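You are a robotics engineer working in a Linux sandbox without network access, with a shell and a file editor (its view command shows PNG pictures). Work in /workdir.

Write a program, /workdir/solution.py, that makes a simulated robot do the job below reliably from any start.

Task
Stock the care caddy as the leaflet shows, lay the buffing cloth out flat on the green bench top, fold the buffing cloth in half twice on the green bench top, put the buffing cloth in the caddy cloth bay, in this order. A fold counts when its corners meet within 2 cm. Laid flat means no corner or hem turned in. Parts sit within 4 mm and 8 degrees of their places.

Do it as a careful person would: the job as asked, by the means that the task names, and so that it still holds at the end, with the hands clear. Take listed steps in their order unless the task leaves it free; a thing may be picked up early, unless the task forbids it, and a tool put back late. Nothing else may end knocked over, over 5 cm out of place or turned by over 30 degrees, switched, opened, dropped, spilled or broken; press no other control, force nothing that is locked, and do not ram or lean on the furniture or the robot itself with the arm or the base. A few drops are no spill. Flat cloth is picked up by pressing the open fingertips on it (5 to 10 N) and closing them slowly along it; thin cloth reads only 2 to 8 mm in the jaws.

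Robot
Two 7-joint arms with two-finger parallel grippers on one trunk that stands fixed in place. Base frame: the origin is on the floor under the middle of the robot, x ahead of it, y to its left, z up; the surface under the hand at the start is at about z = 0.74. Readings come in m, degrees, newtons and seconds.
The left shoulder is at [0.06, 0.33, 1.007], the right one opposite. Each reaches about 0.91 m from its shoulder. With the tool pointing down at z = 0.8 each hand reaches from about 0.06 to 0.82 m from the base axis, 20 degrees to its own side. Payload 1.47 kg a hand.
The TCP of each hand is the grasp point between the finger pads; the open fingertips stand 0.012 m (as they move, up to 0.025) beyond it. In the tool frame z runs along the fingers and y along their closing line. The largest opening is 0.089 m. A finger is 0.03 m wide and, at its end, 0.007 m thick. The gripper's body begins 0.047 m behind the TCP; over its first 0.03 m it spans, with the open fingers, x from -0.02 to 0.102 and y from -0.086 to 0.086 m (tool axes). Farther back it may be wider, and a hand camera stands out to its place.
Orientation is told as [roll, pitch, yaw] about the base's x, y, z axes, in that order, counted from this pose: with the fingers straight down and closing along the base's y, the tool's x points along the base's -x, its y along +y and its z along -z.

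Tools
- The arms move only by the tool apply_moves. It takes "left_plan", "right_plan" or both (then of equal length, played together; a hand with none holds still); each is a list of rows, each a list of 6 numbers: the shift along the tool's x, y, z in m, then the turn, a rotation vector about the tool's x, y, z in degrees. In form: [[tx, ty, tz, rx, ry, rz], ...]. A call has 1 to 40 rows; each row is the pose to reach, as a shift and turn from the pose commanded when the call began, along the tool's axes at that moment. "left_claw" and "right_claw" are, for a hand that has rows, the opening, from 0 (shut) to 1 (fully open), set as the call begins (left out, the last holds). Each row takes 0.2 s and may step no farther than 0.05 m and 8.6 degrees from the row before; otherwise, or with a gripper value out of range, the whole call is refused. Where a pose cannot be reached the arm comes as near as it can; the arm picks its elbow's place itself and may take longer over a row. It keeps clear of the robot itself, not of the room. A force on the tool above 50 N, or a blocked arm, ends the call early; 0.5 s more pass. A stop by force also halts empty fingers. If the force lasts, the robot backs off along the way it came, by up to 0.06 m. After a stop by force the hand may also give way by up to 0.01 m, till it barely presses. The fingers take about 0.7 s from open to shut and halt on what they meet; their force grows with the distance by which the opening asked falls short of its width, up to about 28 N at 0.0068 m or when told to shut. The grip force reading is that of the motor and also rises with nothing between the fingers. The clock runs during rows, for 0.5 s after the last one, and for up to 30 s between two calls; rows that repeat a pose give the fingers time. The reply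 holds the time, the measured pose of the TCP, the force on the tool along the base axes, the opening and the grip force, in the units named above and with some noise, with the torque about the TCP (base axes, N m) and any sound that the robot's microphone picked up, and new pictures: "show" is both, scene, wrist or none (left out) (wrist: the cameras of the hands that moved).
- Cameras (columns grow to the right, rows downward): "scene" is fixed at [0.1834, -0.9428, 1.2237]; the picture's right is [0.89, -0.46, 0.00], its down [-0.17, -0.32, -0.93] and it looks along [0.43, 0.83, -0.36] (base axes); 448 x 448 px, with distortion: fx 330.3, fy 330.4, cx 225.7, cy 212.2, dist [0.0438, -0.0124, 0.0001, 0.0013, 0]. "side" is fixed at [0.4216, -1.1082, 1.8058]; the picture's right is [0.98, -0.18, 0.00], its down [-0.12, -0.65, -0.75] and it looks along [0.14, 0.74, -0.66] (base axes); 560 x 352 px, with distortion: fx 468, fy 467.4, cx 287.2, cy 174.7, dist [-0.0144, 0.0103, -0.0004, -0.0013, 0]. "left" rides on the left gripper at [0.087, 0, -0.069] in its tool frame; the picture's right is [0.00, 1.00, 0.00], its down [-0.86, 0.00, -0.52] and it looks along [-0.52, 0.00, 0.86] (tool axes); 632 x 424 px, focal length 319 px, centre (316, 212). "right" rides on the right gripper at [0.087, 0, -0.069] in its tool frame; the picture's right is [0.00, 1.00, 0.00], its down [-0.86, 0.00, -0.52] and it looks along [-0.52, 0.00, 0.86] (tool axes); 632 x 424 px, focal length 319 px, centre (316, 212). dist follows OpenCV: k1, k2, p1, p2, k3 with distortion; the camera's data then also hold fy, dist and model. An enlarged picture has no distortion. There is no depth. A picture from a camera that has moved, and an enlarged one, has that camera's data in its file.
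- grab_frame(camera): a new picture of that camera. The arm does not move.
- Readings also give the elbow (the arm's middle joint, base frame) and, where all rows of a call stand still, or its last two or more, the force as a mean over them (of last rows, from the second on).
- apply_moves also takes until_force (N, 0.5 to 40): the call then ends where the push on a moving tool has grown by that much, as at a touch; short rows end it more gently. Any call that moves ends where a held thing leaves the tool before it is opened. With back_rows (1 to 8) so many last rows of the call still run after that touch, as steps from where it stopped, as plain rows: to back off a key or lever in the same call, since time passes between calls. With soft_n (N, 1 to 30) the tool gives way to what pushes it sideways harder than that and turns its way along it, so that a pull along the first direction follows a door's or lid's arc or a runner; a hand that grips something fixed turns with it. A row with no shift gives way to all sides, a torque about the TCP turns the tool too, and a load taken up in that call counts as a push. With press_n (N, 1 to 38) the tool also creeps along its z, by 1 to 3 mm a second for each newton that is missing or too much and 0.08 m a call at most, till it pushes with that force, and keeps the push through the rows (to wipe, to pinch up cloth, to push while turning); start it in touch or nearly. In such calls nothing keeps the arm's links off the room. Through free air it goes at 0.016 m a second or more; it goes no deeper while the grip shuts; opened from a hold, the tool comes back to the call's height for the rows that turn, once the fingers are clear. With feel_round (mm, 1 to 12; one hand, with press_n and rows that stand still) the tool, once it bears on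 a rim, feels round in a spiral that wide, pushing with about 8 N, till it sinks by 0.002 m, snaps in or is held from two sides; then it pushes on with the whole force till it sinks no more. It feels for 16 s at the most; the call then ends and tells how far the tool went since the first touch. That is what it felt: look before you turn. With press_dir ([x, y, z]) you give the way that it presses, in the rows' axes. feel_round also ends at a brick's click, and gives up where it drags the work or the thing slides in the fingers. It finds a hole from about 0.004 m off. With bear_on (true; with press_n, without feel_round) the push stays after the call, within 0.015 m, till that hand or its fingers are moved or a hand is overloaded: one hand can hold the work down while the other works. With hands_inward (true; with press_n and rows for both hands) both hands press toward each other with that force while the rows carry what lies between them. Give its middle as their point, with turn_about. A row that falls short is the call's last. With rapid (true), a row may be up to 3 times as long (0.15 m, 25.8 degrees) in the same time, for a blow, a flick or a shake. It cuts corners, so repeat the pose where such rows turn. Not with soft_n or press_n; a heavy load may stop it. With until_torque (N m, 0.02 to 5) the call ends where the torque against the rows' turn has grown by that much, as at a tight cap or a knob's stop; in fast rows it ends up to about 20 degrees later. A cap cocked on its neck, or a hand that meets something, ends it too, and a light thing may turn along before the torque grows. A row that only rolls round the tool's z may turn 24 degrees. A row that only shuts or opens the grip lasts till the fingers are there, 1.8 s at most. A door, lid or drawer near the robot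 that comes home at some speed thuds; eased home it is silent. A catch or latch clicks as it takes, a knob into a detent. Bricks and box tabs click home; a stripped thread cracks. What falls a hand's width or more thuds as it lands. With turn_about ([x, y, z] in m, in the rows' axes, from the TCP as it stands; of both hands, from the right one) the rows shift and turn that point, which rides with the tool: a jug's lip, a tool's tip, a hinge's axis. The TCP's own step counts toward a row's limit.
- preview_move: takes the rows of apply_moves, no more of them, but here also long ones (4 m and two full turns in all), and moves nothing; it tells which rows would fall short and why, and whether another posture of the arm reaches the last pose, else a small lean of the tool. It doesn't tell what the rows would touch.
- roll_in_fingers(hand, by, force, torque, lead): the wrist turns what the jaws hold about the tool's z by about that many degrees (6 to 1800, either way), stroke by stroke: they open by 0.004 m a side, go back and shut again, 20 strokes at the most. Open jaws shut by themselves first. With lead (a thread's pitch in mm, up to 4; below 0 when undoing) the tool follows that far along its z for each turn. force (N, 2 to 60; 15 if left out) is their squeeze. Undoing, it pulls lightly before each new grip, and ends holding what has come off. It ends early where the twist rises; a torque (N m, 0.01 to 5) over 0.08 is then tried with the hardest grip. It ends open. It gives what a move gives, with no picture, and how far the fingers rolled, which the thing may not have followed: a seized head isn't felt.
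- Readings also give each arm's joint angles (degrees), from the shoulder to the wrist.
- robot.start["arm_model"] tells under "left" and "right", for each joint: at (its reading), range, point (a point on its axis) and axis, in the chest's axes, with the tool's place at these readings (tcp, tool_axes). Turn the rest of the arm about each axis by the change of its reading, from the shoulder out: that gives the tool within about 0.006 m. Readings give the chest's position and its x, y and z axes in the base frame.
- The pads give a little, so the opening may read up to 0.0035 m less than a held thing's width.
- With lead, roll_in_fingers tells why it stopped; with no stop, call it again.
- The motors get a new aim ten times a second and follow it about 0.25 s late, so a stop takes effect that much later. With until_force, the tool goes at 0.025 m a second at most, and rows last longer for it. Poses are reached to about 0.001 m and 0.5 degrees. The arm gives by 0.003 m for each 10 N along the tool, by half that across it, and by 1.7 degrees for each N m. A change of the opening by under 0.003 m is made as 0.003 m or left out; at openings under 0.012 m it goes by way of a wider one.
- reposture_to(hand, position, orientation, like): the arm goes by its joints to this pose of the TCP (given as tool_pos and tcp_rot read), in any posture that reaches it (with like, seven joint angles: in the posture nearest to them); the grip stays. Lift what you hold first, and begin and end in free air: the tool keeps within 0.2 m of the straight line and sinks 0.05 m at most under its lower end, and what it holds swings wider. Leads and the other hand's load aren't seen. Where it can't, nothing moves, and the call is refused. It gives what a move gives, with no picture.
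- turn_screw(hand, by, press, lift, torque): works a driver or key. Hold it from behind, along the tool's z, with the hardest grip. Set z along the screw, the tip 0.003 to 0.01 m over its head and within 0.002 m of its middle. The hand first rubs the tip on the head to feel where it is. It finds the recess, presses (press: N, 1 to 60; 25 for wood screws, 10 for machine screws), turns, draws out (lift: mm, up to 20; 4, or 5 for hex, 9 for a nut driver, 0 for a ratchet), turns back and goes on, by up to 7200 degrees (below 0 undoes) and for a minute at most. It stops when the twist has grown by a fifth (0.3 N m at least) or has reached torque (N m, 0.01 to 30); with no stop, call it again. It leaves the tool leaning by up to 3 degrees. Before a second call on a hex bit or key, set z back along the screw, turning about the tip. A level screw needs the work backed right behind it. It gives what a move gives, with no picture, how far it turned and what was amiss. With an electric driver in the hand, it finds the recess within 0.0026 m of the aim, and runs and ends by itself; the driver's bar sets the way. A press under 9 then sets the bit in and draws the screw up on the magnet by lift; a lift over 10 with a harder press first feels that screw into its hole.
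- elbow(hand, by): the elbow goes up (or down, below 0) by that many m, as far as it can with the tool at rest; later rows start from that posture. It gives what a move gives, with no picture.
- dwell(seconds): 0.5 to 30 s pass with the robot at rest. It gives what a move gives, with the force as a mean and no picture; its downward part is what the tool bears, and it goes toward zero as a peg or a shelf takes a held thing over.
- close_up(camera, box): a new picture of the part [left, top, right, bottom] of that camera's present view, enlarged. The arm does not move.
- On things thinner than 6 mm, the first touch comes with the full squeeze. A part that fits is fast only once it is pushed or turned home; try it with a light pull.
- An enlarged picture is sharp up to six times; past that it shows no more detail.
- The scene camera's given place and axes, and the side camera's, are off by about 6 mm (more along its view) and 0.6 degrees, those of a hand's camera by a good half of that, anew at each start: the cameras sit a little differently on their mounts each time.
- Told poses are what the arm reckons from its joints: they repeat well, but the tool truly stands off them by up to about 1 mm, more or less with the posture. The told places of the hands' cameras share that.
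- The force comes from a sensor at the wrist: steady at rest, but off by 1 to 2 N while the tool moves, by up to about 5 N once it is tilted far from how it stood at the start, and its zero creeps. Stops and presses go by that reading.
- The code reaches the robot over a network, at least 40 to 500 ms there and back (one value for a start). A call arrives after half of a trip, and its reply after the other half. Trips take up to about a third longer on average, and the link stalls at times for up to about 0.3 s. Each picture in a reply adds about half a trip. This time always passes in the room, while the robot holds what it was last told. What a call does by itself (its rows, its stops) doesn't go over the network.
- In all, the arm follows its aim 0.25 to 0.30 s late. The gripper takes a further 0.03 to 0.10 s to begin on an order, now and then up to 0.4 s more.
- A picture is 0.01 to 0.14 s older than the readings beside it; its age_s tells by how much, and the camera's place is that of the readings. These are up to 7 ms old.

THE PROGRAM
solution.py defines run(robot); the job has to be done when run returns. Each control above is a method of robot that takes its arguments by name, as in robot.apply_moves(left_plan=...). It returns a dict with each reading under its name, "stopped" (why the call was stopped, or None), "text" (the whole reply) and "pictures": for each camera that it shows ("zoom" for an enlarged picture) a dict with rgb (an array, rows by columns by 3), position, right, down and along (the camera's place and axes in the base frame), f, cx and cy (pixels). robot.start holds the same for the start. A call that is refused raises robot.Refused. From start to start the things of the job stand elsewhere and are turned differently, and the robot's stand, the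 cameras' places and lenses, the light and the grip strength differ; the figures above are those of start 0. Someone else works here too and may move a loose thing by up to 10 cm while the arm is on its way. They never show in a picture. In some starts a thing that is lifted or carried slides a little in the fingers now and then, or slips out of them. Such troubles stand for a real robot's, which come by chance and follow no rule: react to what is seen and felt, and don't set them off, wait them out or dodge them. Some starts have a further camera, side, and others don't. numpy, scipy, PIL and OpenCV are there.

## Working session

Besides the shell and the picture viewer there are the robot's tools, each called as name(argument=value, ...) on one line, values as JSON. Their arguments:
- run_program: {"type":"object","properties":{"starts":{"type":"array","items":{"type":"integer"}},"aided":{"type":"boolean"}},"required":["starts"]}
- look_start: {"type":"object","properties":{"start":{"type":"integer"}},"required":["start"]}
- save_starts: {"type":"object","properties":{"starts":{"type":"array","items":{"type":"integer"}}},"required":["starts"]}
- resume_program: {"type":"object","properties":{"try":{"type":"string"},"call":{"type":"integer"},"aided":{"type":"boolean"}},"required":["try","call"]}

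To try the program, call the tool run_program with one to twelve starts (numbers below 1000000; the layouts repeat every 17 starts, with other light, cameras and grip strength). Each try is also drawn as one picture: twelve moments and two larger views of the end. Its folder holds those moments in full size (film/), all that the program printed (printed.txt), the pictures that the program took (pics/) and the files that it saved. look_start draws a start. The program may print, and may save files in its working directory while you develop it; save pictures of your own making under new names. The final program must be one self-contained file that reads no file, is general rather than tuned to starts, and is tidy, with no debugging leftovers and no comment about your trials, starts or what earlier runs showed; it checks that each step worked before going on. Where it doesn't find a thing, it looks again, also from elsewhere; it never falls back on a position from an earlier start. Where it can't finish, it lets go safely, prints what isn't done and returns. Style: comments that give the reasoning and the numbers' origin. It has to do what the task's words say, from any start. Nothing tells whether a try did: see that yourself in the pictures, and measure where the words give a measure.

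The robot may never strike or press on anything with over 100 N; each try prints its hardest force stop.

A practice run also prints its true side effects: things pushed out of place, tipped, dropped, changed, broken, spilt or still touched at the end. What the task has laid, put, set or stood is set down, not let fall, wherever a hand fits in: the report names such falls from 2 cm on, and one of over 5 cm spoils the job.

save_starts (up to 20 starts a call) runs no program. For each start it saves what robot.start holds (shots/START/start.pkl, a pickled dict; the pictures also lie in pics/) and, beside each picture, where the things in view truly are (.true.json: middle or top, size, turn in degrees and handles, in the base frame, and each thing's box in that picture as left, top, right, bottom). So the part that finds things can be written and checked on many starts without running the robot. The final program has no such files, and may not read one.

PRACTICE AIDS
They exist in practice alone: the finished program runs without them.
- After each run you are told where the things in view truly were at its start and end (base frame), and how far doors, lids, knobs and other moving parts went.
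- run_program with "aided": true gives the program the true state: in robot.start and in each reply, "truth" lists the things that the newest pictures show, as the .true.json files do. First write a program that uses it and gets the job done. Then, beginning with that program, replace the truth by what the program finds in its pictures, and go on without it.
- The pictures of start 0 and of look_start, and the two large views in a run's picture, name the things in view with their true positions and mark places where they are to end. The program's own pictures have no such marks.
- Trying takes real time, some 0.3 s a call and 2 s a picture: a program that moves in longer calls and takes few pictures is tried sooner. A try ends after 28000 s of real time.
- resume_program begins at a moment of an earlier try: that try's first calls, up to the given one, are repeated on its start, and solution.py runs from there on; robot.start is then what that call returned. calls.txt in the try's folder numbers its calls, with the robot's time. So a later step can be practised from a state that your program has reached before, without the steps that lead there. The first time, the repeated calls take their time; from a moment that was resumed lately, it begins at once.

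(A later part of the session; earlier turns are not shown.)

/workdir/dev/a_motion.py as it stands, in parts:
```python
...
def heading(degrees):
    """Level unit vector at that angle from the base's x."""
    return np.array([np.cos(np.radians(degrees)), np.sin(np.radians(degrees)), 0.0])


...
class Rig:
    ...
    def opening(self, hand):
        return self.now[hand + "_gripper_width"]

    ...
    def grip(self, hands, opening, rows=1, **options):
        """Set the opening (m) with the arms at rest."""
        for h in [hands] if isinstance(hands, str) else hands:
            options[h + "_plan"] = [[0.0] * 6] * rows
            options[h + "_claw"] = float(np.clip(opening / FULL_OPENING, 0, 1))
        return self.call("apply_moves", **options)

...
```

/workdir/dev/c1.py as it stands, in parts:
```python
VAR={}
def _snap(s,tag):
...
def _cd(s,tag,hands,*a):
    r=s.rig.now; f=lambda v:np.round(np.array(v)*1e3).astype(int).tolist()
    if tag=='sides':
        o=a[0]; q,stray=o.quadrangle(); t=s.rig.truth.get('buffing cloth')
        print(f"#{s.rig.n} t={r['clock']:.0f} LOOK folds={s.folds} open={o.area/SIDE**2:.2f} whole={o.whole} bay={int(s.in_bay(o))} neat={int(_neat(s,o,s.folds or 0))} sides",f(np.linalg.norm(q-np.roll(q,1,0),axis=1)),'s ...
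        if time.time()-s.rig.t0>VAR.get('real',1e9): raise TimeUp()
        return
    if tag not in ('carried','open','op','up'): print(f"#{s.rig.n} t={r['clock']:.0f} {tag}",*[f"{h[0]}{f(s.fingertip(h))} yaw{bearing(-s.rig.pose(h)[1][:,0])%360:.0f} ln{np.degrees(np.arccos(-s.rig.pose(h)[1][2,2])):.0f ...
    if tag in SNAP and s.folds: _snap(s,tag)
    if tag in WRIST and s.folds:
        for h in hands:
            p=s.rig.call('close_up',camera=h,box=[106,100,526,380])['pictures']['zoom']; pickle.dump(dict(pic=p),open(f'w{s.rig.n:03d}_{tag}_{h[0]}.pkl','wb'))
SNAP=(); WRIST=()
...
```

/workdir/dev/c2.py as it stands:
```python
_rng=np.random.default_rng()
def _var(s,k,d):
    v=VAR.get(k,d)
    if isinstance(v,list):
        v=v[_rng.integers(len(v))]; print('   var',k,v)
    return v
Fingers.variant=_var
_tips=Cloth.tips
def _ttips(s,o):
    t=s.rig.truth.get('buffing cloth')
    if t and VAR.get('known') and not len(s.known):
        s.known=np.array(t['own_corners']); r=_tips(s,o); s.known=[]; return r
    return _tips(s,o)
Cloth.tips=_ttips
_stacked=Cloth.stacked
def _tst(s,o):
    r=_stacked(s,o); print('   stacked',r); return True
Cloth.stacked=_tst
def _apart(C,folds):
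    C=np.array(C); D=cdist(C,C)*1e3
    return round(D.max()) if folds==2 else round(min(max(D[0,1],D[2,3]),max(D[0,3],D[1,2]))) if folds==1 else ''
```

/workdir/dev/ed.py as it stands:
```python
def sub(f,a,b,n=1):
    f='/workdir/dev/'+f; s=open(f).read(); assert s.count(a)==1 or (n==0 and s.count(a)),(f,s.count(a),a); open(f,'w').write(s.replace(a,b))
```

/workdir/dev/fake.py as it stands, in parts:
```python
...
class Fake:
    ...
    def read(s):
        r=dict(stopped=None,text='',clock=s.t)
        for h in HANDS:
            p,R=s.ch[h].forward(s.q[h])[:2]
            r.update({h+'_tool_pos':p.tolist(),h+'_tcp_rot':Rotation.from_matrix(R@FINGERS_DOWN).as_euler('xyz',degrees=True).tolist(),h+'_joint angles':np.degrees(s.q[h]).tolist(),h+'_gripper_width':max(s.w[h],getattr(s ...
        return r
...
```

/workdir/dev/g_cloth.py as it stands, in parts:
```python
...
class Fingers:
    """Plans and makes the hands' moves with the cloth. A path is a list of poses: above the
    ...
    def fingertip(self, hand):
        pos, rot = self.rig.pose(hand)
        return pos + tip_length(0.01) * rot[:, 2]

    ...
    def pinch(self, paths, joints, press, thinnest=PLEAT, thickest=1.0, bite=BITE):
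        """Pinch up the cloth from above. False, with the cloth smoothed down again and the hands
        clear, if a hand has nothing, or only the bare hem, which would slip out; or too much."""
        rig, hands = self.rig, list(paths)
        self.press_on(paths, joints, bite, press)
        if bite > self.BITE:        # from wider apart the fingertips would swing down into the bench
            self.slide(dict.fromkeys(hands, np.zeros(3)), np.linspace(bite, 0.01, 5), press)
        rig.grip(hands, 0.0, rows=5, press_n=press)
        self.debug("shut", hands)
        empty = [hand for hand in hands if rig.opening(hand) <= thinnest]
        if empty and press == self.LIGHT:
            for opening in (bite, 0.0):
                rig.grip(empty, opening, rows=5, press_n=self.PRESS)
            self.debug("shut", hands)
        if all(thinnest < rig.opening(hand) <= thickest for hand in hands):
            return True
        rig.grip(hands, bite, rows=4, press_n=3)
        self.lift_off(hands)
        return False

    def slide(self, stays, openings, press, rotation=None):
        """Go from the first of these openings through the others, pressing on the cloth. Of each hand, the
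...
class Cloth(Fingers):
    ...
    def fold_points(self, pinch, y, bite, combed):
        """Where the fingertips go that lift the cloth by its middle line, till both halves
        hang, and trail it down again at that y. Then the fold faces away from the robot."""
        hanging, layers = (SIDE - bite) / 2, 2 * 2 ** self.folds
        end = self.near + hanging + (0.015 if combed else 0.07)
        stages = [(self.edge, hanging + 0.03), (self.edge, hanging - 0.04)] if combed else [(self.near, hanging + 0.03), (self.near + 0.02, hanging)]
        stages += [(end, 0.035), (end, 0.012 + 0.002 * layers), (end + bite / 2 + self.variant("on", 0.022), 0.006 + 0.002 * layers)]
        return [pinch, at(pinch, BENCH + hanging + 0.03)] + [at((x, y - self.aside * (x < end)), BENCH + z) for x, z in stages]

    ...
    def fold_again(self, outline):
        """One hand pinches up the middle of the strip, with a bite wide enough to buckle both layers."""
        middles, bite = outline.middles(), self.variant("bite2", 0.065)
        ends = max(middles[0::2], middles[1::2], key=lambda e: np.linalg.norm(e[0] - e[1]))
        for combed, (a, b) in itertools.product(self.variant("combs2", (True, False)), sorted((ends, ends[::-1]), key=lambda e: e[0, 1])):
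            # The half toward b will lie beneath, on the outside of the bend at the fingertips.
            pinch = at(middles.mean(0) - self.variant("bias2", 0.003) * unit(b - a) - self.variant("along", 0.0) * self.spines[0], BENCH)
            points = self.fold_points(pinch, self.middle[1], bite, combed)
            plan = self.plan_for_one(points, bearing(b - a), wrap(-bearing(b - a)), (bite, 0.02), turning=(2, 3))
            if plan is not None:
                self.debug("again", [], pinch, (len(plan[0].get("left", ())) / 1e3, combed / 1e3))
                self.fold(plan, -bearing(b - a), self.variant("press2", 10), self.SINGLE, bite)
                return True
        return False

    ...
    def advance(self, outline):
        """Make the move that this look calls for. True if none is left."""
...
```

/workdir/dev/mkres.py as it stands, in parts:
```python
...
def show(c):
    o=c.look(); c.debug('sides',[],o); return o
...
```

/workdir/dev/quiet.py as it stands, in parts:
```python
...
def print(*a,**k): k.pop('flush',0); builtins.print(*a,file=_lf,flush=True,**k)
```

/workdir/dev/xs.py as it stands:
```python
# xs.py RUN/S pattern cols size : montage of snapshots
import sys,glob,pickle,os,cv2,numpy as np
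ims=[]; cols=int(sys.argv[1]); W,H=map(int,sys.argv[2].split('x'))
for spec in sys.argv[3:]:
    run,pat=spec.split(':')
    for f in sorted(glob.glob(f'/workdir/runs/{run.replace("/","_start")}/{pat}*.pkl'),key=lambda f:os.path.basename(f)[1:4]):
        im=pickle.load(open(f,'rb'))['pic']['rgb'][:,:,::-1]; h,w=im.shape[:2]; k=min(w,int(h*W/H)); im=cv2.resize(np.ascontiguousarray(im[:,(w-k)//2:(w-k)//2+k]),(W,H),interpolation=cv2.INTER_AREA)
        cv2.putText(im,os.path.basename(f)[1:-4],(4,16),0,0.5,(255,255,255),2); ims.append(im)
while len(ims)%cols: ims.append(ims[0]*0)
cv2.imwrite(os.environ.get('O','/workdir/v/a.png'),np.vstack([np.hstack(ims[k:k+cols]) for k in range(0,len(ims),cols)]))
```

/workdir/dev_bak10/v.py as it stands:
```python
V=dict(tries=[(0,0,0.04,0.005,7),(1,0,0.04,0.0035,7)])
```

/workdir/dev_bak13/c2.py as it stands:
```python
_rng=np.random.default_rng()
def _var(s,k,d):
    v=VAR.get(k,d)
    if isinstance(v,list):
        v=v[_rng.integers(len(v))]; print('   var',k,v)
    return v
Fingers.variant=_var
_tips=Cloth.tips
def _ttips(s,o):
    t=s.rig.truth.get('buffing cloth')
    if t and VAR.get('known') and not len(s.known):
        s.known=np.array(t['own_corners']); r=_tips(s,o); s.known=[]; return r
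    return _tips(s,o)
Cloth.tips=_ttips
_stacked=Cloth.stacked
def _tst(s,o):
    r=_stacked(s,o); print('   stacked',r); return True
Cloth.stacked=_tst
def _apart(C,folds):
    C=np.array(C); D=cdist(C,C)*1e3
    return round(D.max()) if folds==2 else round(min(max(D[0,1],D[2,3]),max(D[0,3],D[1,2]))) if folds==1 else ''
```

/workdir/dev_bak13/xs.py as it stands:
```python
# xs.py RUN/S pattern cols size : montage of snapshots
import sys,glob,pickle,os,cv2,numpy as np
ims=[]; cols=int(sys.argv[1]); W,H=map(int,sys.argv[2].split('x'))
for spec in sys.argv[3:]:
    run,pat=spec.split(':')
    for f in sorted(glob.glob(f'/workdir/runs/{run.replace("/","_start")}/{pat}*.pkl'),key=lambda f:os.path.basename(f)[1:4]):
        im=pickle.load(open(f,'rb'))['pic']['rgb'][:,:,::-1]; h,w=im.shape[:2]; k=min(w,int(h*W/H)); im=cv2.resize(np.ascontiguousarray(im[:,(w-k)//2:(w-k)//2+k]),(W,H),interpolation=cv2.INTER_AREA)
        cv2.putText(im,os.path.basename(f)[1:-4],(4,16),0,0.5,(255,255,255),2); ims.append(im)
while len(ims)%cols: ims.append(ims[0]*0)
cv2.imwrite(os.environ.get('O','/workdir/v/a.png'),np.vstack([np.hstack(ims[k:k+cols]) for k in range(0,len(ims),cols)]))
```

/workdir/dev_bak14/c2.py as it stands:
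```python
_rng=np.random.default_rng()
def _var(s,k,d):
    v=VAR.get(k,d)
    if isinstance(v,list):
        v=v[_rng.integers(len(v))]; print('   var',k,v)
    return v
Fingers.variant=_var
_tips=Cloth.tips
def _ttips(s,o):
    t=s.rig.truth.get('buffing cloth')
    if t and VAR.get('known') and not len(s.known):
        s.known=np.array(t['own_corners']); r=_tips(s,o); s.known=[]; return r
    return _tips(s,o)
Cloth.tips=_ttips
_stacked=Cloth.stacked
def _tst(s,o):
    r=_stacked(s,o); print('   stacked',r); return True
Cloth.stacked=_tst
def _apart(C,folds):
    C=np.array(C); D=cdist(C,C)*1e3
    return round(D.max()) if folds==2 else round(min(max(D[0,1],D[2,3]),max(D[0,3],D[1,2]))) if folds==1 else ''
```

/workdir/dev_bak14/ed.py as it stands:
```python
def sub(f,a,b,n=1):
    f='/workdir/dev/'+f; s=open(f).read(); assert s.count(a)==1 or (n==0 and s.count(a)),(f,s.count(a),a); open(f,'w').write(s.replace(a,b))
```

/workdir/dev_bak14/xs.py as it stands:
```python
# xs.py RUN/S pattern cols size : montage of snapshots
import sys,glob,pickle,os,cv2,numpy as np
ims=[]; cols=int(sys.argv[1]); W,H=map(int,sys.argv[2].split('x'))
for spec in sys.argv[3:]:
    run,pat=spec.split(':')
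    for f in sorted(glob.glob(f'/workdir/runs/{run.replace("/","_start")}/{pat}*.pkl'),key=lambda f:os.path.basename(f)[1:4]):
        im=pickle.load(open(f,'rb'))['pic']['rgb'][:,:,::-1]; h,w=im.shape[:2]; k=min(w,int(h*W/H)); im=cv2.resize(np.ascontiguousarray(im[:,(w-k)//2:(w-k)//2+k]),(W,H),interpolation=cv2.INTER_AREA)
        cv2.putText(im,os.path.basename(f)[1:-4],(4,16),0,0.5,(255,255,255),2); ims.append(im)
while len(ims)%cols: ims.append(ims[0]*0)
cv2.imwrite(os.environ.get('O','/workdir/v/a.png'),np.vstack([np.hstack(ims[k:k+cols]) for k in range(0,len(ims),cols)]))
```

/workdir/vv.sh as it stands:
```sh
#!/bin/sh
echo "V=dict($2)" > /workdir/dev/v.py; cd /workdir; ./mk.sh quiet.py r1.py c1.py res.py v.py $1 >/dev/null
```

```bash
cd /workdir && for s in 75 79 82 78; do echo == $s; grep -n "neat=1" runs/101_start$s/log.txt | grep "open=\(1.0\|0.9\)" | cut -c1-140; done; grep -E "^ *(214|215|216|217|218|219|220) " runs/101_start75/calls.txt; head -3 runs/101_start75/log.txt | cut -c1-200; cat dev/quiet.py dev/r1.py
```

```text
== 75
59:#218 t=383 LOOK folds=None open=1.00 whole=True bay=0 neat=1 sides [299, 296, 292, 289] stray 9 mid [472, 260] truth [[331, 111, 744], [6
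100:#374 t=652 LOOK folds=None open=1.00 whole=True bay=0 neat=1 sides [295, 289, 295, 300] stray 5 mid [474, 263] truth [[348, 109, 757], [
== 79
78:#341 t=580 LOOK folds=None open=1.00 whole=True bay=0 neat=1 sides [295, 295, 295, 294] stray 4 mid [582, 263] truth [[736, 125, 741], [7
== 82
82:#320 t=605 LOOK folds=None open=0.98 whole=True bay=0 neat=1 sides [294, 297, 291, 287] stray 7 mid [661, 181] truth [[519, 329, 741], [8
== 78
109:#428 t=849 LOOK folds=None open=1.00 whole=True bay=0 neat=1 sides [295, 295, 294, 292] stray 5 mid [640, 170] truth [[503, 324, 747], [
214 378.3 s apply_moves
215 380.1 s apply_moves
216 382.8 s apply_moves
217 382.9 s grab_frame
218 383.1 s close_up
219 386.3 s apply_moves
220 387.3 s reposture_to
   WIDE 2 left [ 35. -10. -20. 110.  -3.  79. -13.] [-38. -14.  46. 110.  10.  80. -24.] [0.4803, 0.2251, 1.0697]
   WIDE 3 left [-34. -13.  43. 110.   9.  80. -23.] [ 117.   25. -117.  109.   22.   84.  -35.] [0.4803, 0.2251, 1.0697]
cad [ 533.1 -102.3   -0.1] 0.08 [] 0.2900000000000008 0.5780000000000001
# all prints go to a file, not to the reply
import builtins
_lf=open('log.txt','w')
def print(*a,**k): k.pop('flush',0); builtins.print(*a,file=_lf,flush=True,**k)
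def _tr(s,g):
    t=s.rig.truth.get(g.part.name)
    if not t: return ''
    f,a=g.part_at(*s.rig.pose('right')); return (np.array(t['centre'])-f-a[:,2]*g.part.shape.height/2)@s.rig.pose('right')[1]*1e3,t['tilt']
def _d0(s,L):
    g=L['grasp']; print(f"#{s.rig.n} {g.part.key} up={g.part.upright()} yaw{g.yaw} p{g.pitch} sure={g.part.sure:.2f} low",(L['pose'][0]-g.part.pose[0])@L['rot']*1e3,round(L['agreed'],2),L['stopped'] or '')
def _d(s,L):
    g=L['grasp']; print(f"     held w={s.rig.opening('right')} dy={s.dy*1e3:.1f}",L['values']*[1e3,57.3],'match %.2f still %.2f'%(L['match'],L['still']),'true',*_tr(s,g))
def _d2(s,L):
    g=L['grasp']; f=g.part_at(*s.rig.pose('right'))[0]; print('     in:',L['miss'][:2]*1e3,(f-L['seat'])*1e3,'misfit',round(s.bench.misfit,2),'t',s.rig.now['clock'])
Stocker.debug=_d; Stocker.debug2=_d2; Stocker.debug0=_d0
def run(robot):
    b=Bench(robot)
    try:
        b.look_round(); print('cad',b.caddy.pose*[1e3,1e3,57.3],round(b.caddy.misfit,2),[p.key for p in b.parts if p.pose is None])
        Stocker(b).stock()
    except Exception: print(traceback.format_exc()[-600:])
    print('rt',round(time.time()-b.rig.t0),b.rig.now['clock'],[p.key for p in b.parts if not p.seated])
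```

```bash
cd /workdir && cat > dev/x29.py <<'E'
SNAP=V.get('snap',()); WRIST=V.get('wrist',()); VAR.update(V)
def tc(c): return np.round(np.array(c.rig.truth['buffing cloth']['own_corners'])*1e3).astype(int).tolist()
_carry=Fingers.carry
def _stepc(c,P,step=0.02):
    if not c.folds or not V.get('steps'): return _carry(c,P,step)
    for i in range(len(next(iter(P.values())))):
        _carry(c,{h:[p[i]] for h,p in P.items()},step)
        _snap(c,f'c{i}'); print('  ',i,tc(c),[(np.round(c.fingertip(h)*1e3).tolist(),c.rig.opening(h)) for h in P])
Fingers.carry=_stepc
def go(c,b,g):
    print(V); c.folds=V.get('folds'); c.spines=[heading(0)] if c.folds==1 else [heading(90),heading(0)]
    for i in range(V.get('n',3)):
        o=show(c)
        if c.advance(o): print('DONE'); return
    show(c)
E
python3 dev/mkres.py 101/75@218=go; ./vv.sh "x29.py c2.py" "truth=30,steps=1,n=3"
```

```text
[(383.1, 'go')]
```

resume_program(try="101_start75", call=218, aided=true)

```text
start 75: the program ran to its end; ended at 521 s after 85 calls; force stops 0; side effects: none; picture: runs/102_start75/film.png
truly, at the start (base frame, m): guitar polish bottle middle [0.365, -0.163, 0.796], turned -120.0 degrees; lemon oil bottle middle [0.333, -0.273, 0.789], turned 77.0 degrees; fret paste tin middle [0.32, 0.146, 0.753], turned -50.0 degrees; string cleaner stick middle [0.285, -0.28, 0.78], turned -107.0 degrees; fret eraser middle [0.343, -0.029, 0.754], turned 161.0 degrees; dusting brush middle [0.342, 0.026, 0.79], turned -79.0 degrees; buffing cloth middle [0.458, 0.246, 0.763], its own corners [[0.409, 0.25, 0.741], [0.428, 0.142, 0.741], [0.392, 0.236, 0.796], [0.547, 0.356, 0.741]], 23% lying open; green bench top top [0.678, 0.135, 0.74], turned 90.0 degrees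; caddy cloth bay top [0.532, -0.036, 0.746], turned 90.0 degrees; care caddy middle [0.532, -0.102, 0.757], turned -90.0 degrees; care kit leaflet middle [0.841, -0.05, 0.873], turned -89.0 degrees
truly, at the end (base frame, m): guitar polish bottle middle [0.598, -0.23, 0.804], turned -121.0 degrees; lemon oil bottle middle [0.598, -0.162, 0.797], turned 136.0 degrees; fret paste tin middle [0.531, -0.231, 0.775], turned 43.0 degrees; string cleaner stick middle [0.536, -0.161, 0.788], turned 173.0 degrees; fret eraser middle [0.467, -0.229, 0.774], turned 90.0 degrees; dusting brush middle [0.473, -0.16, 0.798], turned -80.0 degrees; buffing cloth middle [0.428, 0.265, 0.745], its own corners [[0.381, 0.345, 0.748], [0.345, 0.317, 0.745], [0.35, 0.327, 0.746], [0.35, 0.329, 0.741]], 27% lying open; green bench top top [0.678, 0.135, 0.74], turned 90.0 degrees; caddy cloth bay top [0.532, -0.036, 0.746], turned 90.0 degrees
```

```bash
cd /workdir; cut -c1-260 runs/102_start75/log.txt; N=330 python3 dev/story.py 102/75
```

```text
go 10:19:03
{'truth': 30, 'steps': 1, 'n': 3}
#4 t=386 LOOK folds=None open=1.00 whole=True bay=0 neat=1 sides [299, 297, 292, 289] stray 8 mid [471, 259] truth [[331, 111, 744], [620, 113, 741], [613, 401, 745], [325, 404, 743]] 0.99 0.749 apart 
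#4 t=386 fold [-2, 1]
#11 t=406 shut l[468, 389, 742] yaw272 ln0 sw-38 F[-0.7, -0.7, 9.4] w2.7 r[475, 131, 741] yaw272 ln0 sw-1 F[0.3, -0.5, 6.7] w2.7
   0 [[460, 114, 756], [492, 113, 758], [485, 403, 763], [473, 405, 758]] [([465.0, 389.0, 891.0], 0.0027), ([472.0, 129.0, 890.0], 0.0027)]
   1 [[216, 117, 762], [246, 112, 764], [244, 402, 771], [232, 404, 768]] [([223.0, 386.0, 898.0], 0.0027), ([224.0, 130.0, 895.0], 0.0027)]
   2 [[215, 117, 691], [246, 114, 693], [232, 404, 705], [222, 405, 704]] [([223.0, 382.0, 830.0], 0.0027), ([223.0, 132.0, 824.0], 0.0027)]
   3 [[334, 114, 746], [337, 110, 741], [333, 404, 741], [333, 408, 749]] [([450.0, 391.0, 776.0], 0.0027), ([450.0, 132.0, 775.0], 0.0027)]
   0 [[331, 115, 746], [334, 111, 741], [333, 404, 741], [333, 408, 748]] [([451.0, 390.0, 756.0], 0.0027), ([451.0, 130.0, 756.0], 0.0027)]
#22 t=417 laid l[451, 390, 756] yaw270 ln0 sw-32 F[-0.2, 0.1, 0.2] w2.7 r[451, 130, 756] yaw270 ln0 sw-3 F[0.0, 0.4, -0.3] w2.7
#32 t=433 LOOK folds=1 open=0.51 whole=True bay=0 neat=1 sides [149, 297, 147, 297] stray 5 mid [404, 261] truth [[331, 115, 746], [334, 111, 741], [333, 404, 741], [333, 408, 749]] 0.5 0.753 apart 9
#35 t=441 again [404, 259, 740] [8, 1]
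#46 t=458 shut l[406, 260, 743] yaw181 ln1 sw-70 F[1.1, 1.6, 8.7] w3.4
#54 t=471 LOOK folds=1 open=0.47 whole=True bay=0 neat=0 sides [151, 291, 147, 265] stray 13 mid [406, 259] truth [[350, 112, 746], [352, 109, 741], [335, 392, 741], [334, 395, 749]] 0.47 0.76 apart 9
#56 t=477 again [408, 256, 740] [8, 1]
#65 t=493 shut l[410, 255, 742] yaw183 ln1 sw-69 F[-0.6, 0.8, 11.0] w4.2
   0 [[336, 216, 781], [365, 248, 748], [347, 262, 758], [345, 274, 759]] [([406.0, 257.0, 880.0], 0.0042)]
   1 [[175, 362, 820], [211, 338, 774], [223, 348, 782], [250, 335, 776]] [([223.0, 271.0, 893.0], 0.0034)]
   2 [[180, 354, 736], [210, 329, 695], [226, 340, 705], [245, 336, 703]] [([224.0, 269.0, 819.0], 0.0034)]
   3 [[357, 343, 748], [329, 314, 742], [343, 328, 746], [343, 329, 741]] [([441.0, 261.0, 776.0], 0.0034)]
   0 [[356, 343, 747], [329, 315, 742], [343, 328, 746], [343, 329, 741]] [([440.0, 261.0, 759.0], 0.0034)]
#75 t=504 laid l[440, 261, 759] yaw90 ln0 sw-34 F[0.0, -0.2, 0.1] w3.4
#85 t=521 LOOK folds=2 open=0.27 whole=True bay=0 neat=0 sides [163, 156, 146, 154] stray 11 mid [429, 265] truth [[381, 345, 748], [345, 317, 745], [350, 327, 746], [350, 329, 741]] 0.27 0.767 apart 46
rt 246 136.5 10:23:08
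14
```

View /workdir/v/a.png

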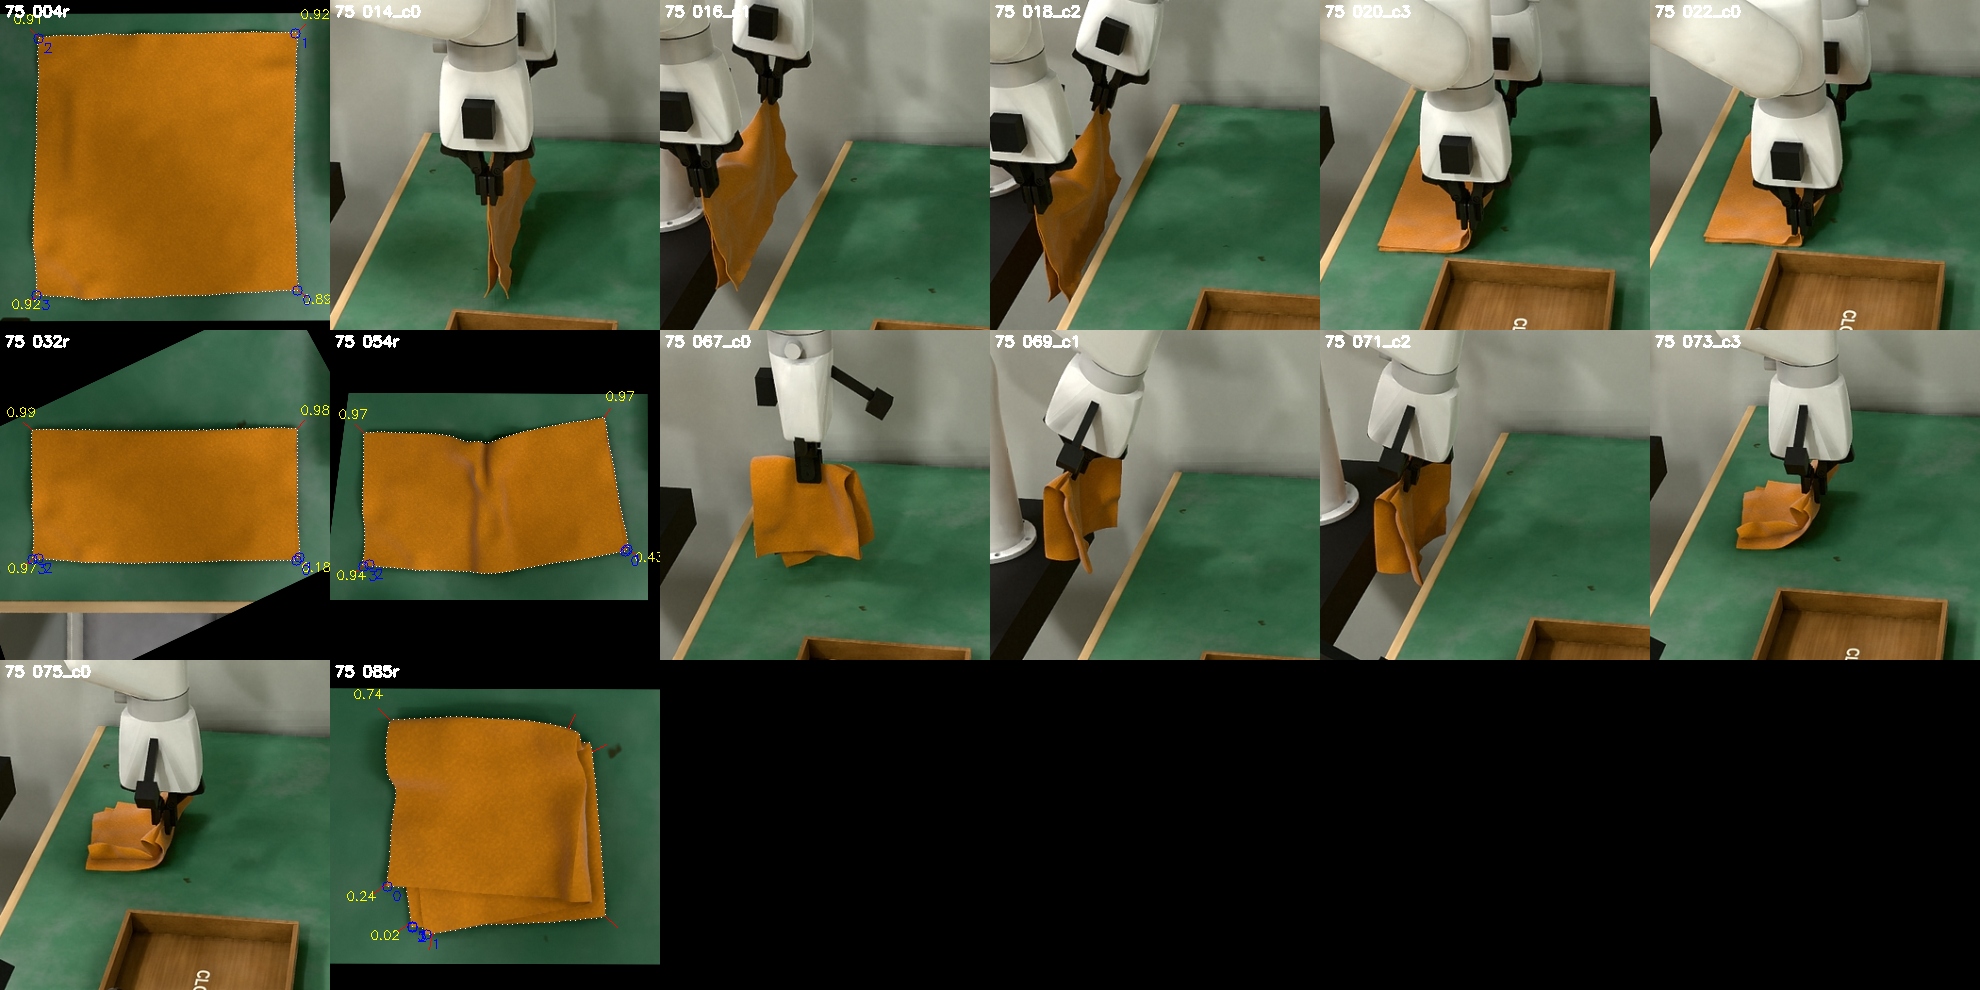

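```bash
cd /workdir && python3 - <<'E'
exec(open('/workdir/dev/ed.py').read())
f='g_cloth.py'
sub(f,'''        stages += [(end, 0.035), (end, 0.012 + 0.002 * layers), (end + bite / 2 + self.variant("on", 0.022), 0.006 + 0.002 * layers)]
''','''        low, over = self.variant("z%d" % layers, {2: (0.016, 0.01), 4: (0.026, 0.024)}[layers])
        stages += [(end, 0.035), (end, low), (end + bite / 2 + self.variant("on", 0.022), over)]
''')
sub(f,'self.variant("press2", 10), self.SINGLE, bite)','self.variant("press2", 10), self.variant("thin2", 0.0028), bite)')
sub('x29.py',"if not c.folds or not V.get('steps')","if (c.folds or 0)<V.get('steps',9)")
E
./vv.sh "x29.py c2.py" "truth=30,steps=2,n=3,wrist=('shut','laid')"
```

```text
(no output)
```

resume_program(try="101_start75", call=218, aided=true)

```text
start 75: the program ran to its end; ended at 514 s after 76 calls; force stops 0; side effects: ck cloth is still touched; picture: runs/103_start75/film.png
truly, at the start (base frame, m): guitar polish bottle middle [0.365, -0.163, 0.796], turned -120.0 degrees; lemon oil bottle middle [0.333, -0.273, 0.789], turned 77.0 degrees; fret paste tin middle [0.32, 0.146, 0.753], turned -50.0 degrees; string cleaner stick middle [0.285, -0.28, 0.78], turned -107.0 degrees; fret eraser middle [0.343, -0.029, 0.754], turned 161.0 degrees; dusting brush middle [0.342, 0.026, 0.79], turned -79.0 degrees; buffing cloth middle [0.458, 0.246, 0.763], its own corners [[0.409, 0.25, 0.741], [0.428, 0.142, 0.741], [0.392, 0.236, 0.796], [0.547, 0.356, 0.741]], 23% lying open; green bench top top [0.678, 0.135, 0.74], turned 90.0 degrees; caddy cloth bay top [0.532, -0.036, 0.746], turned 90.0 degrees; care caddy middle [0.532, -0.102, 0.757], turned -90.0 degrees; care kit leaflet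 middle [0.841, -0.05, 0.873], turned -89.0 degrees
truly, at the end (base frame, m): guitar polish bottle middle [0.598, -0.23, 0.804], turned -121.0 degrees; lemon oil bottle middle [0.598, -0.162, 0.797], turned 136.0 degrees; fret paste tin middle [0.531, -0.231, 0.775], turned 43.0 degrees; string cleaner stick middle [0.536, -0.161, 0.788], turned 173.0 degrees; fret eraser middle [0.467, -0.229, 0.774], turned 90.0 degrees; dusting brush middle [0.473, -0.16, 0.798], turned -80.0 degrees; buffing cloth middle [0.37, 0.382, 0.749], its own corners [[0.474, 0.436, 0.741], [0.258, 0.392, 0.74], [0.236, 0.368, 0.718], [0.472, 0.447, 0.743]], 26% lying open; green bench top top [0.678, 0.135, 0.74], turned 90.0 degrees; caddy cloth bay top [0.532, -0.036, 0.746], turned 90.0 degrees
```

```bash
cd /workdir; cut -c1-260 runs/103_start75/log.txt; N=330 python3 dev/story.py 103/75; O=v/b.png python3 dev/xs.py 4 450x300 103/75:w
```

```text
go 10:24:44
{'truth': 30, 'steps': 2, 'n': 3, 'wrist': ('shut', 'laid')}
#4 t=386 LOOK folds=None open=0.99 whole=True bay=0 neat=1 sides [299, 296, 292, 289] stray 9 mid [472, 260] truth [[331, 111, 744], [620, 113, 741], [613, 401, 745], [325, 404, 743]] 0.99 0.749 apart 
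#4 t=386 fold [-2, 1]
#11 t=406 shut l[469, 389, 742] yaw271 ln0 sw-38 F[-0.8, -0.7, 8.9] w2.7 r[475, 132, 741] yaw272 ln0 sw-2 F[-0.1, 0.1, 6.9] w2.7
#13 t=414 laid l[451, 389, 756] yaw270 ln0 sw-32 F[-0.1, 0.1, 0.2] w2.7 r[451, 131, 757] yaw270 ln0 sw-3 F[0.3, 0.1, 0.0] w2.7
#25 t=430 LOOK folds=1 open=0.51 whole=True bay=0 neat=1 sides [148, 299, 147, 295] stray 6 mid [400, 260] truth [[329, 113, 746], [332, 108, 741], [329, 403, 741], [329, 406, 749]] 0.5 0.755 apart 9
#28 t=437 again [400, 257, 740] [8, 1]
#39 t=454 shut l[401, 257, 743] yaw181 ln0 sw-70 F[0.0, -0.2, 9.6] w10.3
   0 [[332, 234, 761], [383, 185, 741], [356, 328, 741], [335, 268, 746]] [([399.0, 257.0, 880.0], 0.0099)]
   1 [[199, 337, 779], [197, 194, 673], [307, 314, 741], [249, 341, 765]] [([224.0, 272.0, 893.0], 0.0095)]
   2 [[206, 343, 704], [204, 177, 613], [291, 316, 741], [241, 339, 697]] [([223.0, 269.0, 820.0], 0.0027)]
   3 [[356, 359, 745], [243, 176, 752], [303, 315, 741], [340, 342, 741]] [([441.0, 262.0, 776.0], 0.0027)]
   0 [[356, 360, 745], [243, 176, 752], [303, 316, 741], [340, 343, 742]] [([441.0, 260.0, 766.0], 0.0027)]
#51 t=465 laid l[441, 260, 766] yaw90 ln0 sw-35 F[-0.1, 0.0, 0.0] w2.7
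#62 t=482 LOOK folds=2 open=0.31 whole=True bay=0 neat=0 sides [243, 214, 129, 157] stray 29 mid [400, 264] truth [[383, 359, 745], [282, 182, 760], [324, 311, 741], [367, 341, 741]] 0.32 0.776 apart 204
#64 t=487 trail [384, 358, 748] [0, 945, 3]
#71 t=499 shut l[406, 326, 743] yaw215 ln0 sw-37 F[-0.5, 0.2, 2.9] w2.3
#72 t=507 trailed l[500, 428, 755] yaw170 ln0 sw-24 F[-0.1, -0.2, 0.0] w1.9
#76 t=513 LOOK folds=None open=0.25 whole=False bay=0 neat=0 sides [189, 116, 302, 94] stray 24 mid [360, 379] truth [[474, 436, 741], [258, 392, 740], [236, 368, 718], [472, 447, 743]] 0.26 0.775 apart 
rt 273 128.80000000000007 10:29:17
9
```

View /workdir/v/a.png

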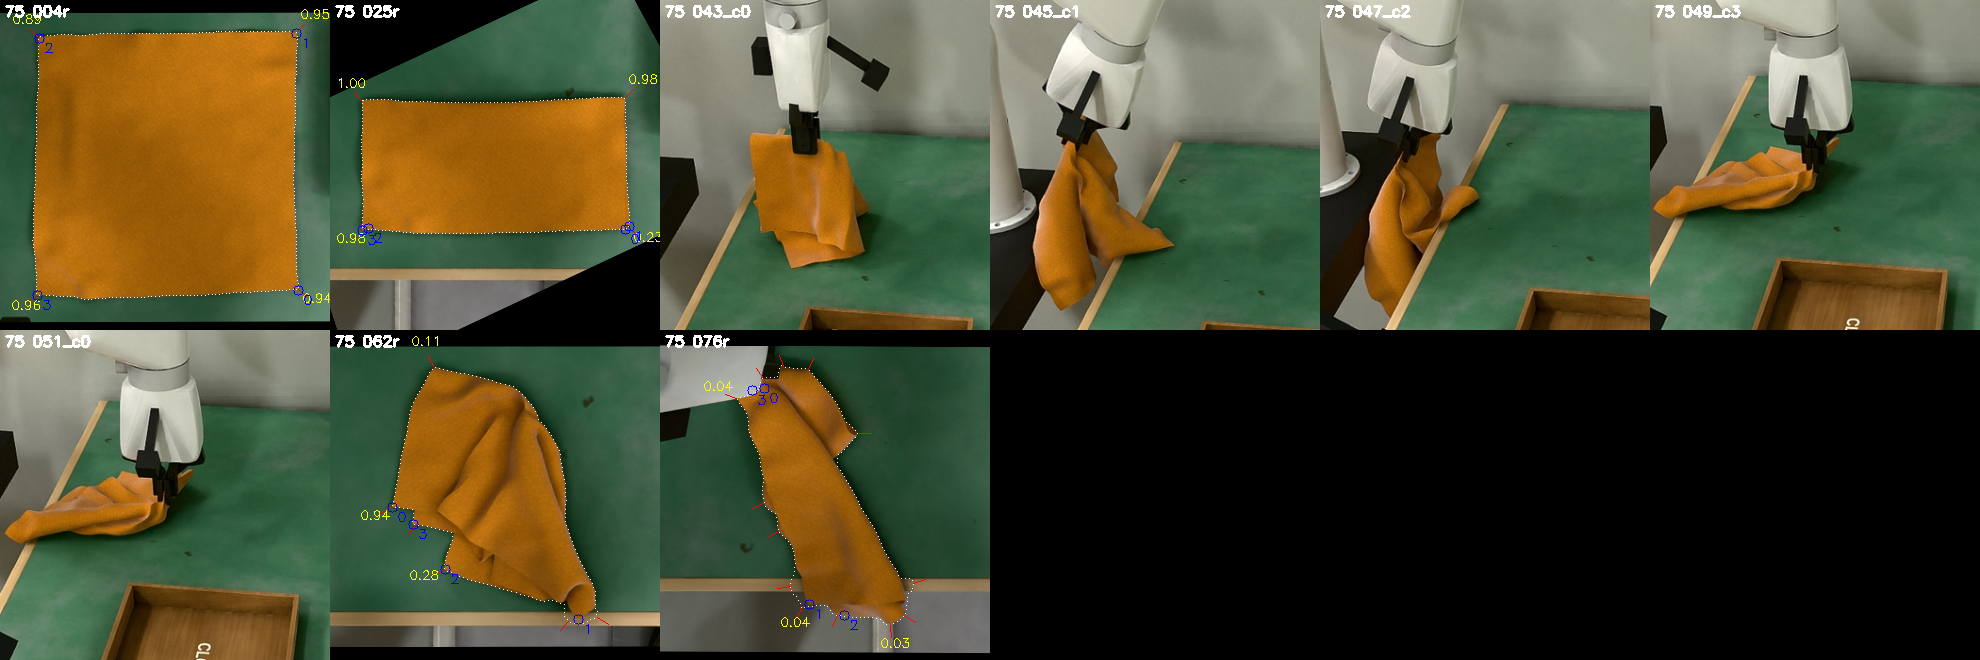

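View /workdir/v/b.png

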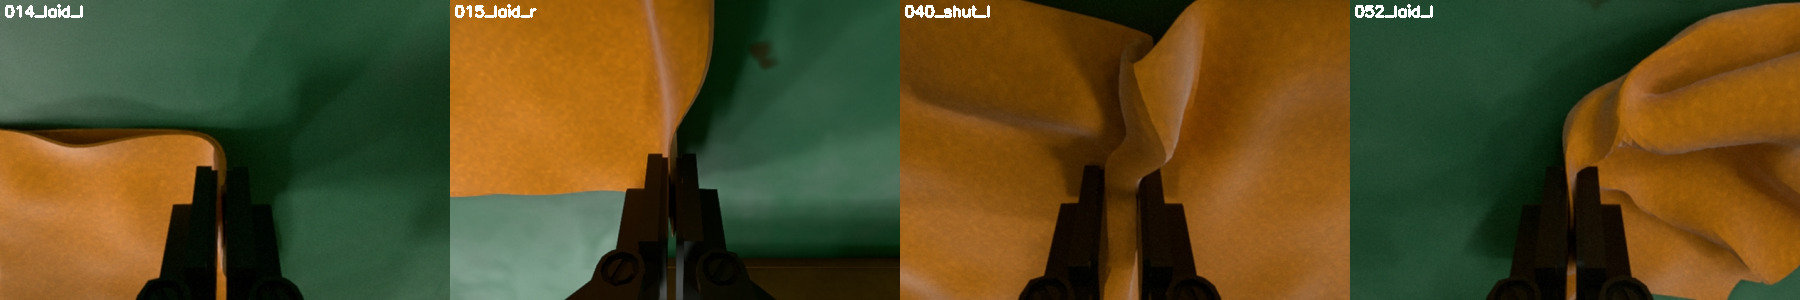

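```bash
cd /workdir && grep -n "close_up" runs/103_start75/calls.txt | tail -22 | head -9; ls runs/103_start75 | head -30 | tr '\n' ' '
```

```text
112:112 164.4 s close_up
127:127 200.6 s close_up
140:140 226.6 s close_up
158:158 262.6 s close_up
170:170 289.0 s close_up
190:190 337.8 s close_up
207:207 366.4 s close_up
218:218 383.1 s close_up
222:222 386.6 s close_up
calls.txt film film.png log.txt p003r.pkl p004r.pkl p024r.pkl p025r.pkl p061r.pkl p062r.pkl p075r.pkl p076r.pkl pics printed.txt solution.py w014_laid_l.pkl w015_laid_r.pkl w040_shut_l.pkl w052_laid_l.pkl x043_c0.pkl x045_c1.pkl x047_c2.pkl x049_c3.pkl x051_c0.pkl 
```

```bash
cd /workdir && python3 - <<'E'
exec(open('/workdir/dev/ed.py').read())
sub('c1.py',"pickle.dump(dict(pic=p),open(f'w{s.rig.n:03d}_{tag}_{h[0]}.pkl','wb'))","pickle.dump(dict(pic=p),open(f'w{s.rig.n:03d}_{tag}_{h[0]}.pkl','wb')); print('    tc',f(s.rig.truth['buffing cloth']['own_corners']))")
E
python3 dev/mkres.py 103/75@243=go; ./vv.sh "x29.py c2.py" "truth=30,steps=2,n=1,folds=1,wrist=('shut','laid'),press2=20,bite2=0.07,bias2=0.0"
```

```text
[(430.2, 'go')]
```

resume_program(try="103_start75", call=243, aided=true)

```text
start 75: the program ran to its end; ended at 501 s after 43 calls; force stops 0; side effects: none; picture: runs/104_start75/film.png
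truly, at the start (base frame, m): guitar polish bottle middle [0.365, -0.163, 0.796], turned -120.0 degrees; lemon oil bottle middle [0.333, -0.273, 0.789], turned 77.0 degrees; fret paste tin middle [0.32, 0.146, 0.753], turned -50.0 degrees; string cleaner stick middle [0.285, -0.28, 0.78], turned -107.0 degrees; fret eraser middle [0.343, -0.029, 0.754], turned 161.0 degrees; dusting brush middle [0.342, 0.026, 0.79], turned -79.0 degrees; buffing cloth middle [0.458, 0.246, 0.763], its own corners [[0.409, 0.25, 0.741], [0.428, 0.142, 0.741], [0.392, 0.236, 0.796], [0.547, 0.356, 0.741]], 23% lying open; green bench top top [0.678, 0.135, 0.74], turned 90.0 degrees; caddy cloth bay top [0.532, -0.036, 0.746], turned 90.0 degrees; care caddy middle [0.532, -0.102, 0.757], turned -90.0 degrees; care kit leaflet middle [0.841, -0.05, 0.873], turned -89.0 degrees
truly, at the end (base frame, m): guitar polish bottle middle [0.598, -0.23, 0.804], turned -121.0 degrees; lemon oil bottle middle [0.598, -0.162, 0.797], turned 136.0 degrees; fret paste tin middle [0.531, -0.231, 0.775], turned 43.0 degrees; string cleaner stick middle [0.536, -0.161, 0.788], turned 173.0 degrees; fret eraser middle [0.467, -0.229, 0.774], turned 90.0 degrees; dusting brush middle [0.473, -0.16, 0.798], turned -80.0 degrees; buffing cloth middle [0.398, 0.259, 0.744], its own corners [[0.33, 0.139, 0.746], [0.332, 0.135, 0.741], [0.332, 0.375, 0.741], [0.332, 0.379, 0.749]], 41% lying open; green bench top top [0.678, 0.135, 0.74], turned 90.0 degrees; caddy cloth bay top [0.532, -0.036, 0.746], turned 90.0 degrees
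```

```bash
cd /workdir; cat > sh1.sh <<'E'
#!/bin/sh
# sh1.sh RUN/S : log and one picture with side, top and wrist views
cd /workdir; cut -c1-250 runs/$(echo $1 | sed 's,/,_start,')/log.txt | grep -v "^go\|^rt"; N=280 python3 dev/story.py $1 >/dev/null; O=v/b.png python3 dev/xs.py 4 420x280 $1:w 2>/dev/null
python3 -c "
import cv2,numpy as np
a,b=cv2.imread('v/a.png'),cv2.imread('v/b.png'); W=max(a.shape[1],b.shape[1])
cv2.imwrite('v/a.png',np.vstack([np.pad(x,((0,0),(0,W-x.shape[1]),(0,0))) for x in (a,b)]))"
E
chmod +x sh1.sh; ./sh1.sh 104/75
```

```text
{'truth': 30, 'steps': 2, 'n': 1, 'folds': 1, 'wrist': ('shut', 'laid'), 'press2': 20, 'bite2': 0.07, 'bias2': 0.0}
#4 t=433 LOOK folds=1 open=0.51 whole=True bay=0 neat=1 sides [148, 299, 147, 295] stray 6 mid [400, 260] truth [[329, 113, 746], [332, 108, 741], [329, 403, 741], [329, 406, 749]] 0.5 0.755 apart 9
#7 t=440 again [400, 260, 740] [8, 1]
#18 t=471 shut l[403, 260, 729] yaw181 ln0 sw-71 F[-2.7, 1.1, 20.2] w51.3
    tc [[331, 143, 746], [333, 139, 741], [333, 373, 741], [333, 376, 749]]
   ! 20 stopped in row 3 (left hand): the held thing left the tool; the commanded pose is now the measured one
   0 [[330, 139, 746], [332, 135, 741], [332, 375, 741], [332, 379, 749]] [([400.0, 260.0, 882.0], 0.0)]
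   1 [[330, 139, 746], [332, 135, 741], [332, 375, 741], [332, 379, 749]] [([223.0, 271.0, 890.0], 0.0)]
   2 [[330, 139, 746], [332, 135, 741], [332, 375, 741], [332, 379, 749]] [([223.0, 270.0, 818.0], 0.0)]
   3 [[330, 139, 746], [332, 135, 741], [332, 375, 741], [332, 379, 749]] [([439.0, 262.0, 776.0], 0.0)]
   0 [[330, 139, 746], [332, 135, 741], [332, 375, 741], [332, 379, 749]] [([438.0, 260.0, 766.0], 0.0)]
#31 t=482 laid l[438, 260, 766] yaw90 ln0 sw-36 F[0.0, 0.0, 0.0] w0.0
    tc [[330, 139, 746], [332, 135, 741], [332, 375, 741], [332, 379, 749]]
#43 t=500 LOOK folds=2 open=0.41 whole=True bay=0 neat=0 sides [148, 245, 148, 235] stray 6 mid [401, 257] truth [[330, 139, 746], [332, 135, 741], [332, 375, 741], [332, 379, 749]] 0.41 0.768 apart 244
```

View /workdir/v/a.png

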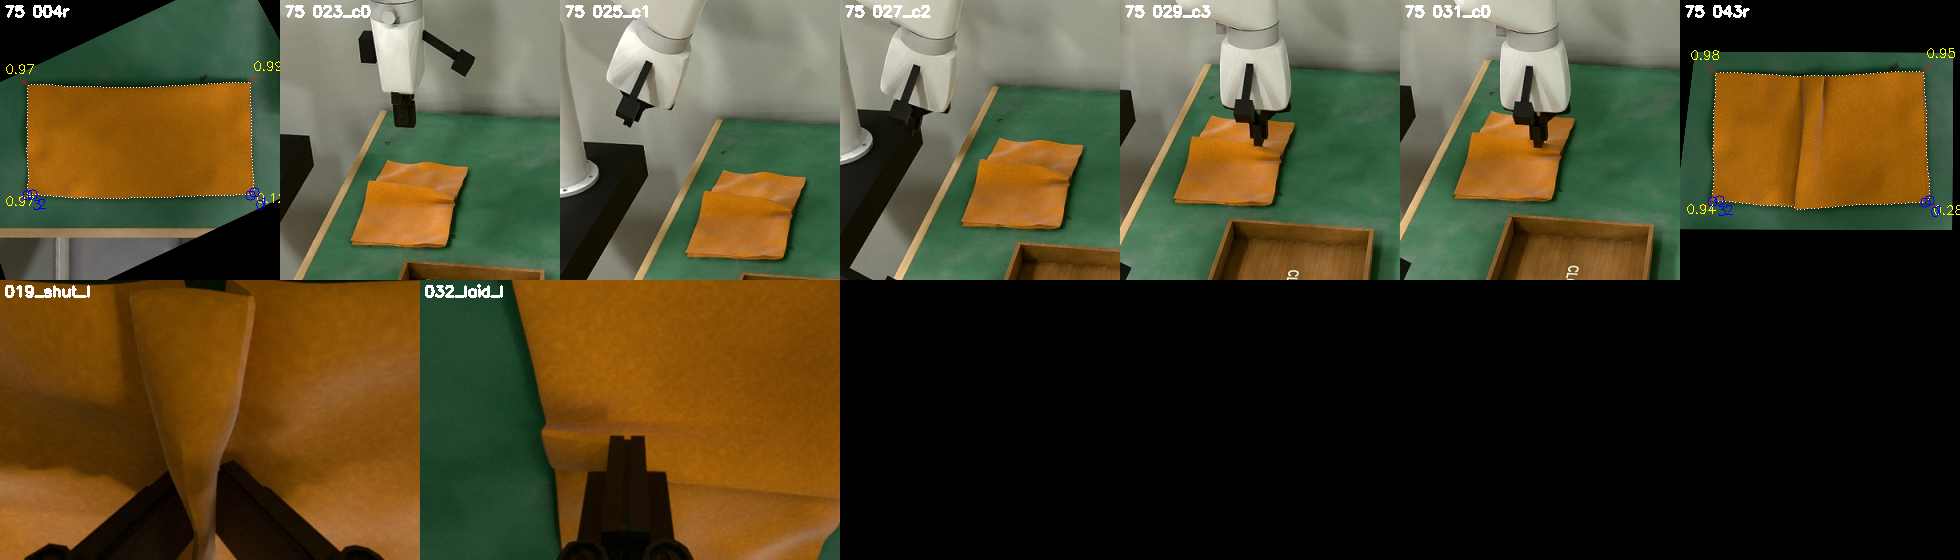

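```bash
cd /workdir && python3 - <<'E'
exec(open('/workdir/dev/ed.py').read())
f='g_cloth.py'
sub(f,'''            self.slide(dict.fromkeys(hands, np.zeros(3)), np.linspace(bite, 0.01, 5), press)
        rig.grip(hands, 0.0, rows=5, press_n=press)
''','''            self.slide(dict.fromkeys(hands, np.zeros(3)), np.linspace(bite, self.variant("ridge", 0.035), 4), press)
            self.debug("ridge", hands)
            press = self.variant("press3", 6)
            self.slide(dict.fromkeys(hands, np.zeros(3)), np.linspace(self.variant("ridge", 0.035), 0.013, 3), press)
        rig.grip(hands, 0.0, rows=5, press_n=press)
''')
E
./vv.sh "x29.py c2.py" "truth=30,steps=2,n=1,folds=1,wrist=('ridge','shut','laid'),press2=13,bite2=0.07,bias2=0.0"
```

```text
(no output)
```

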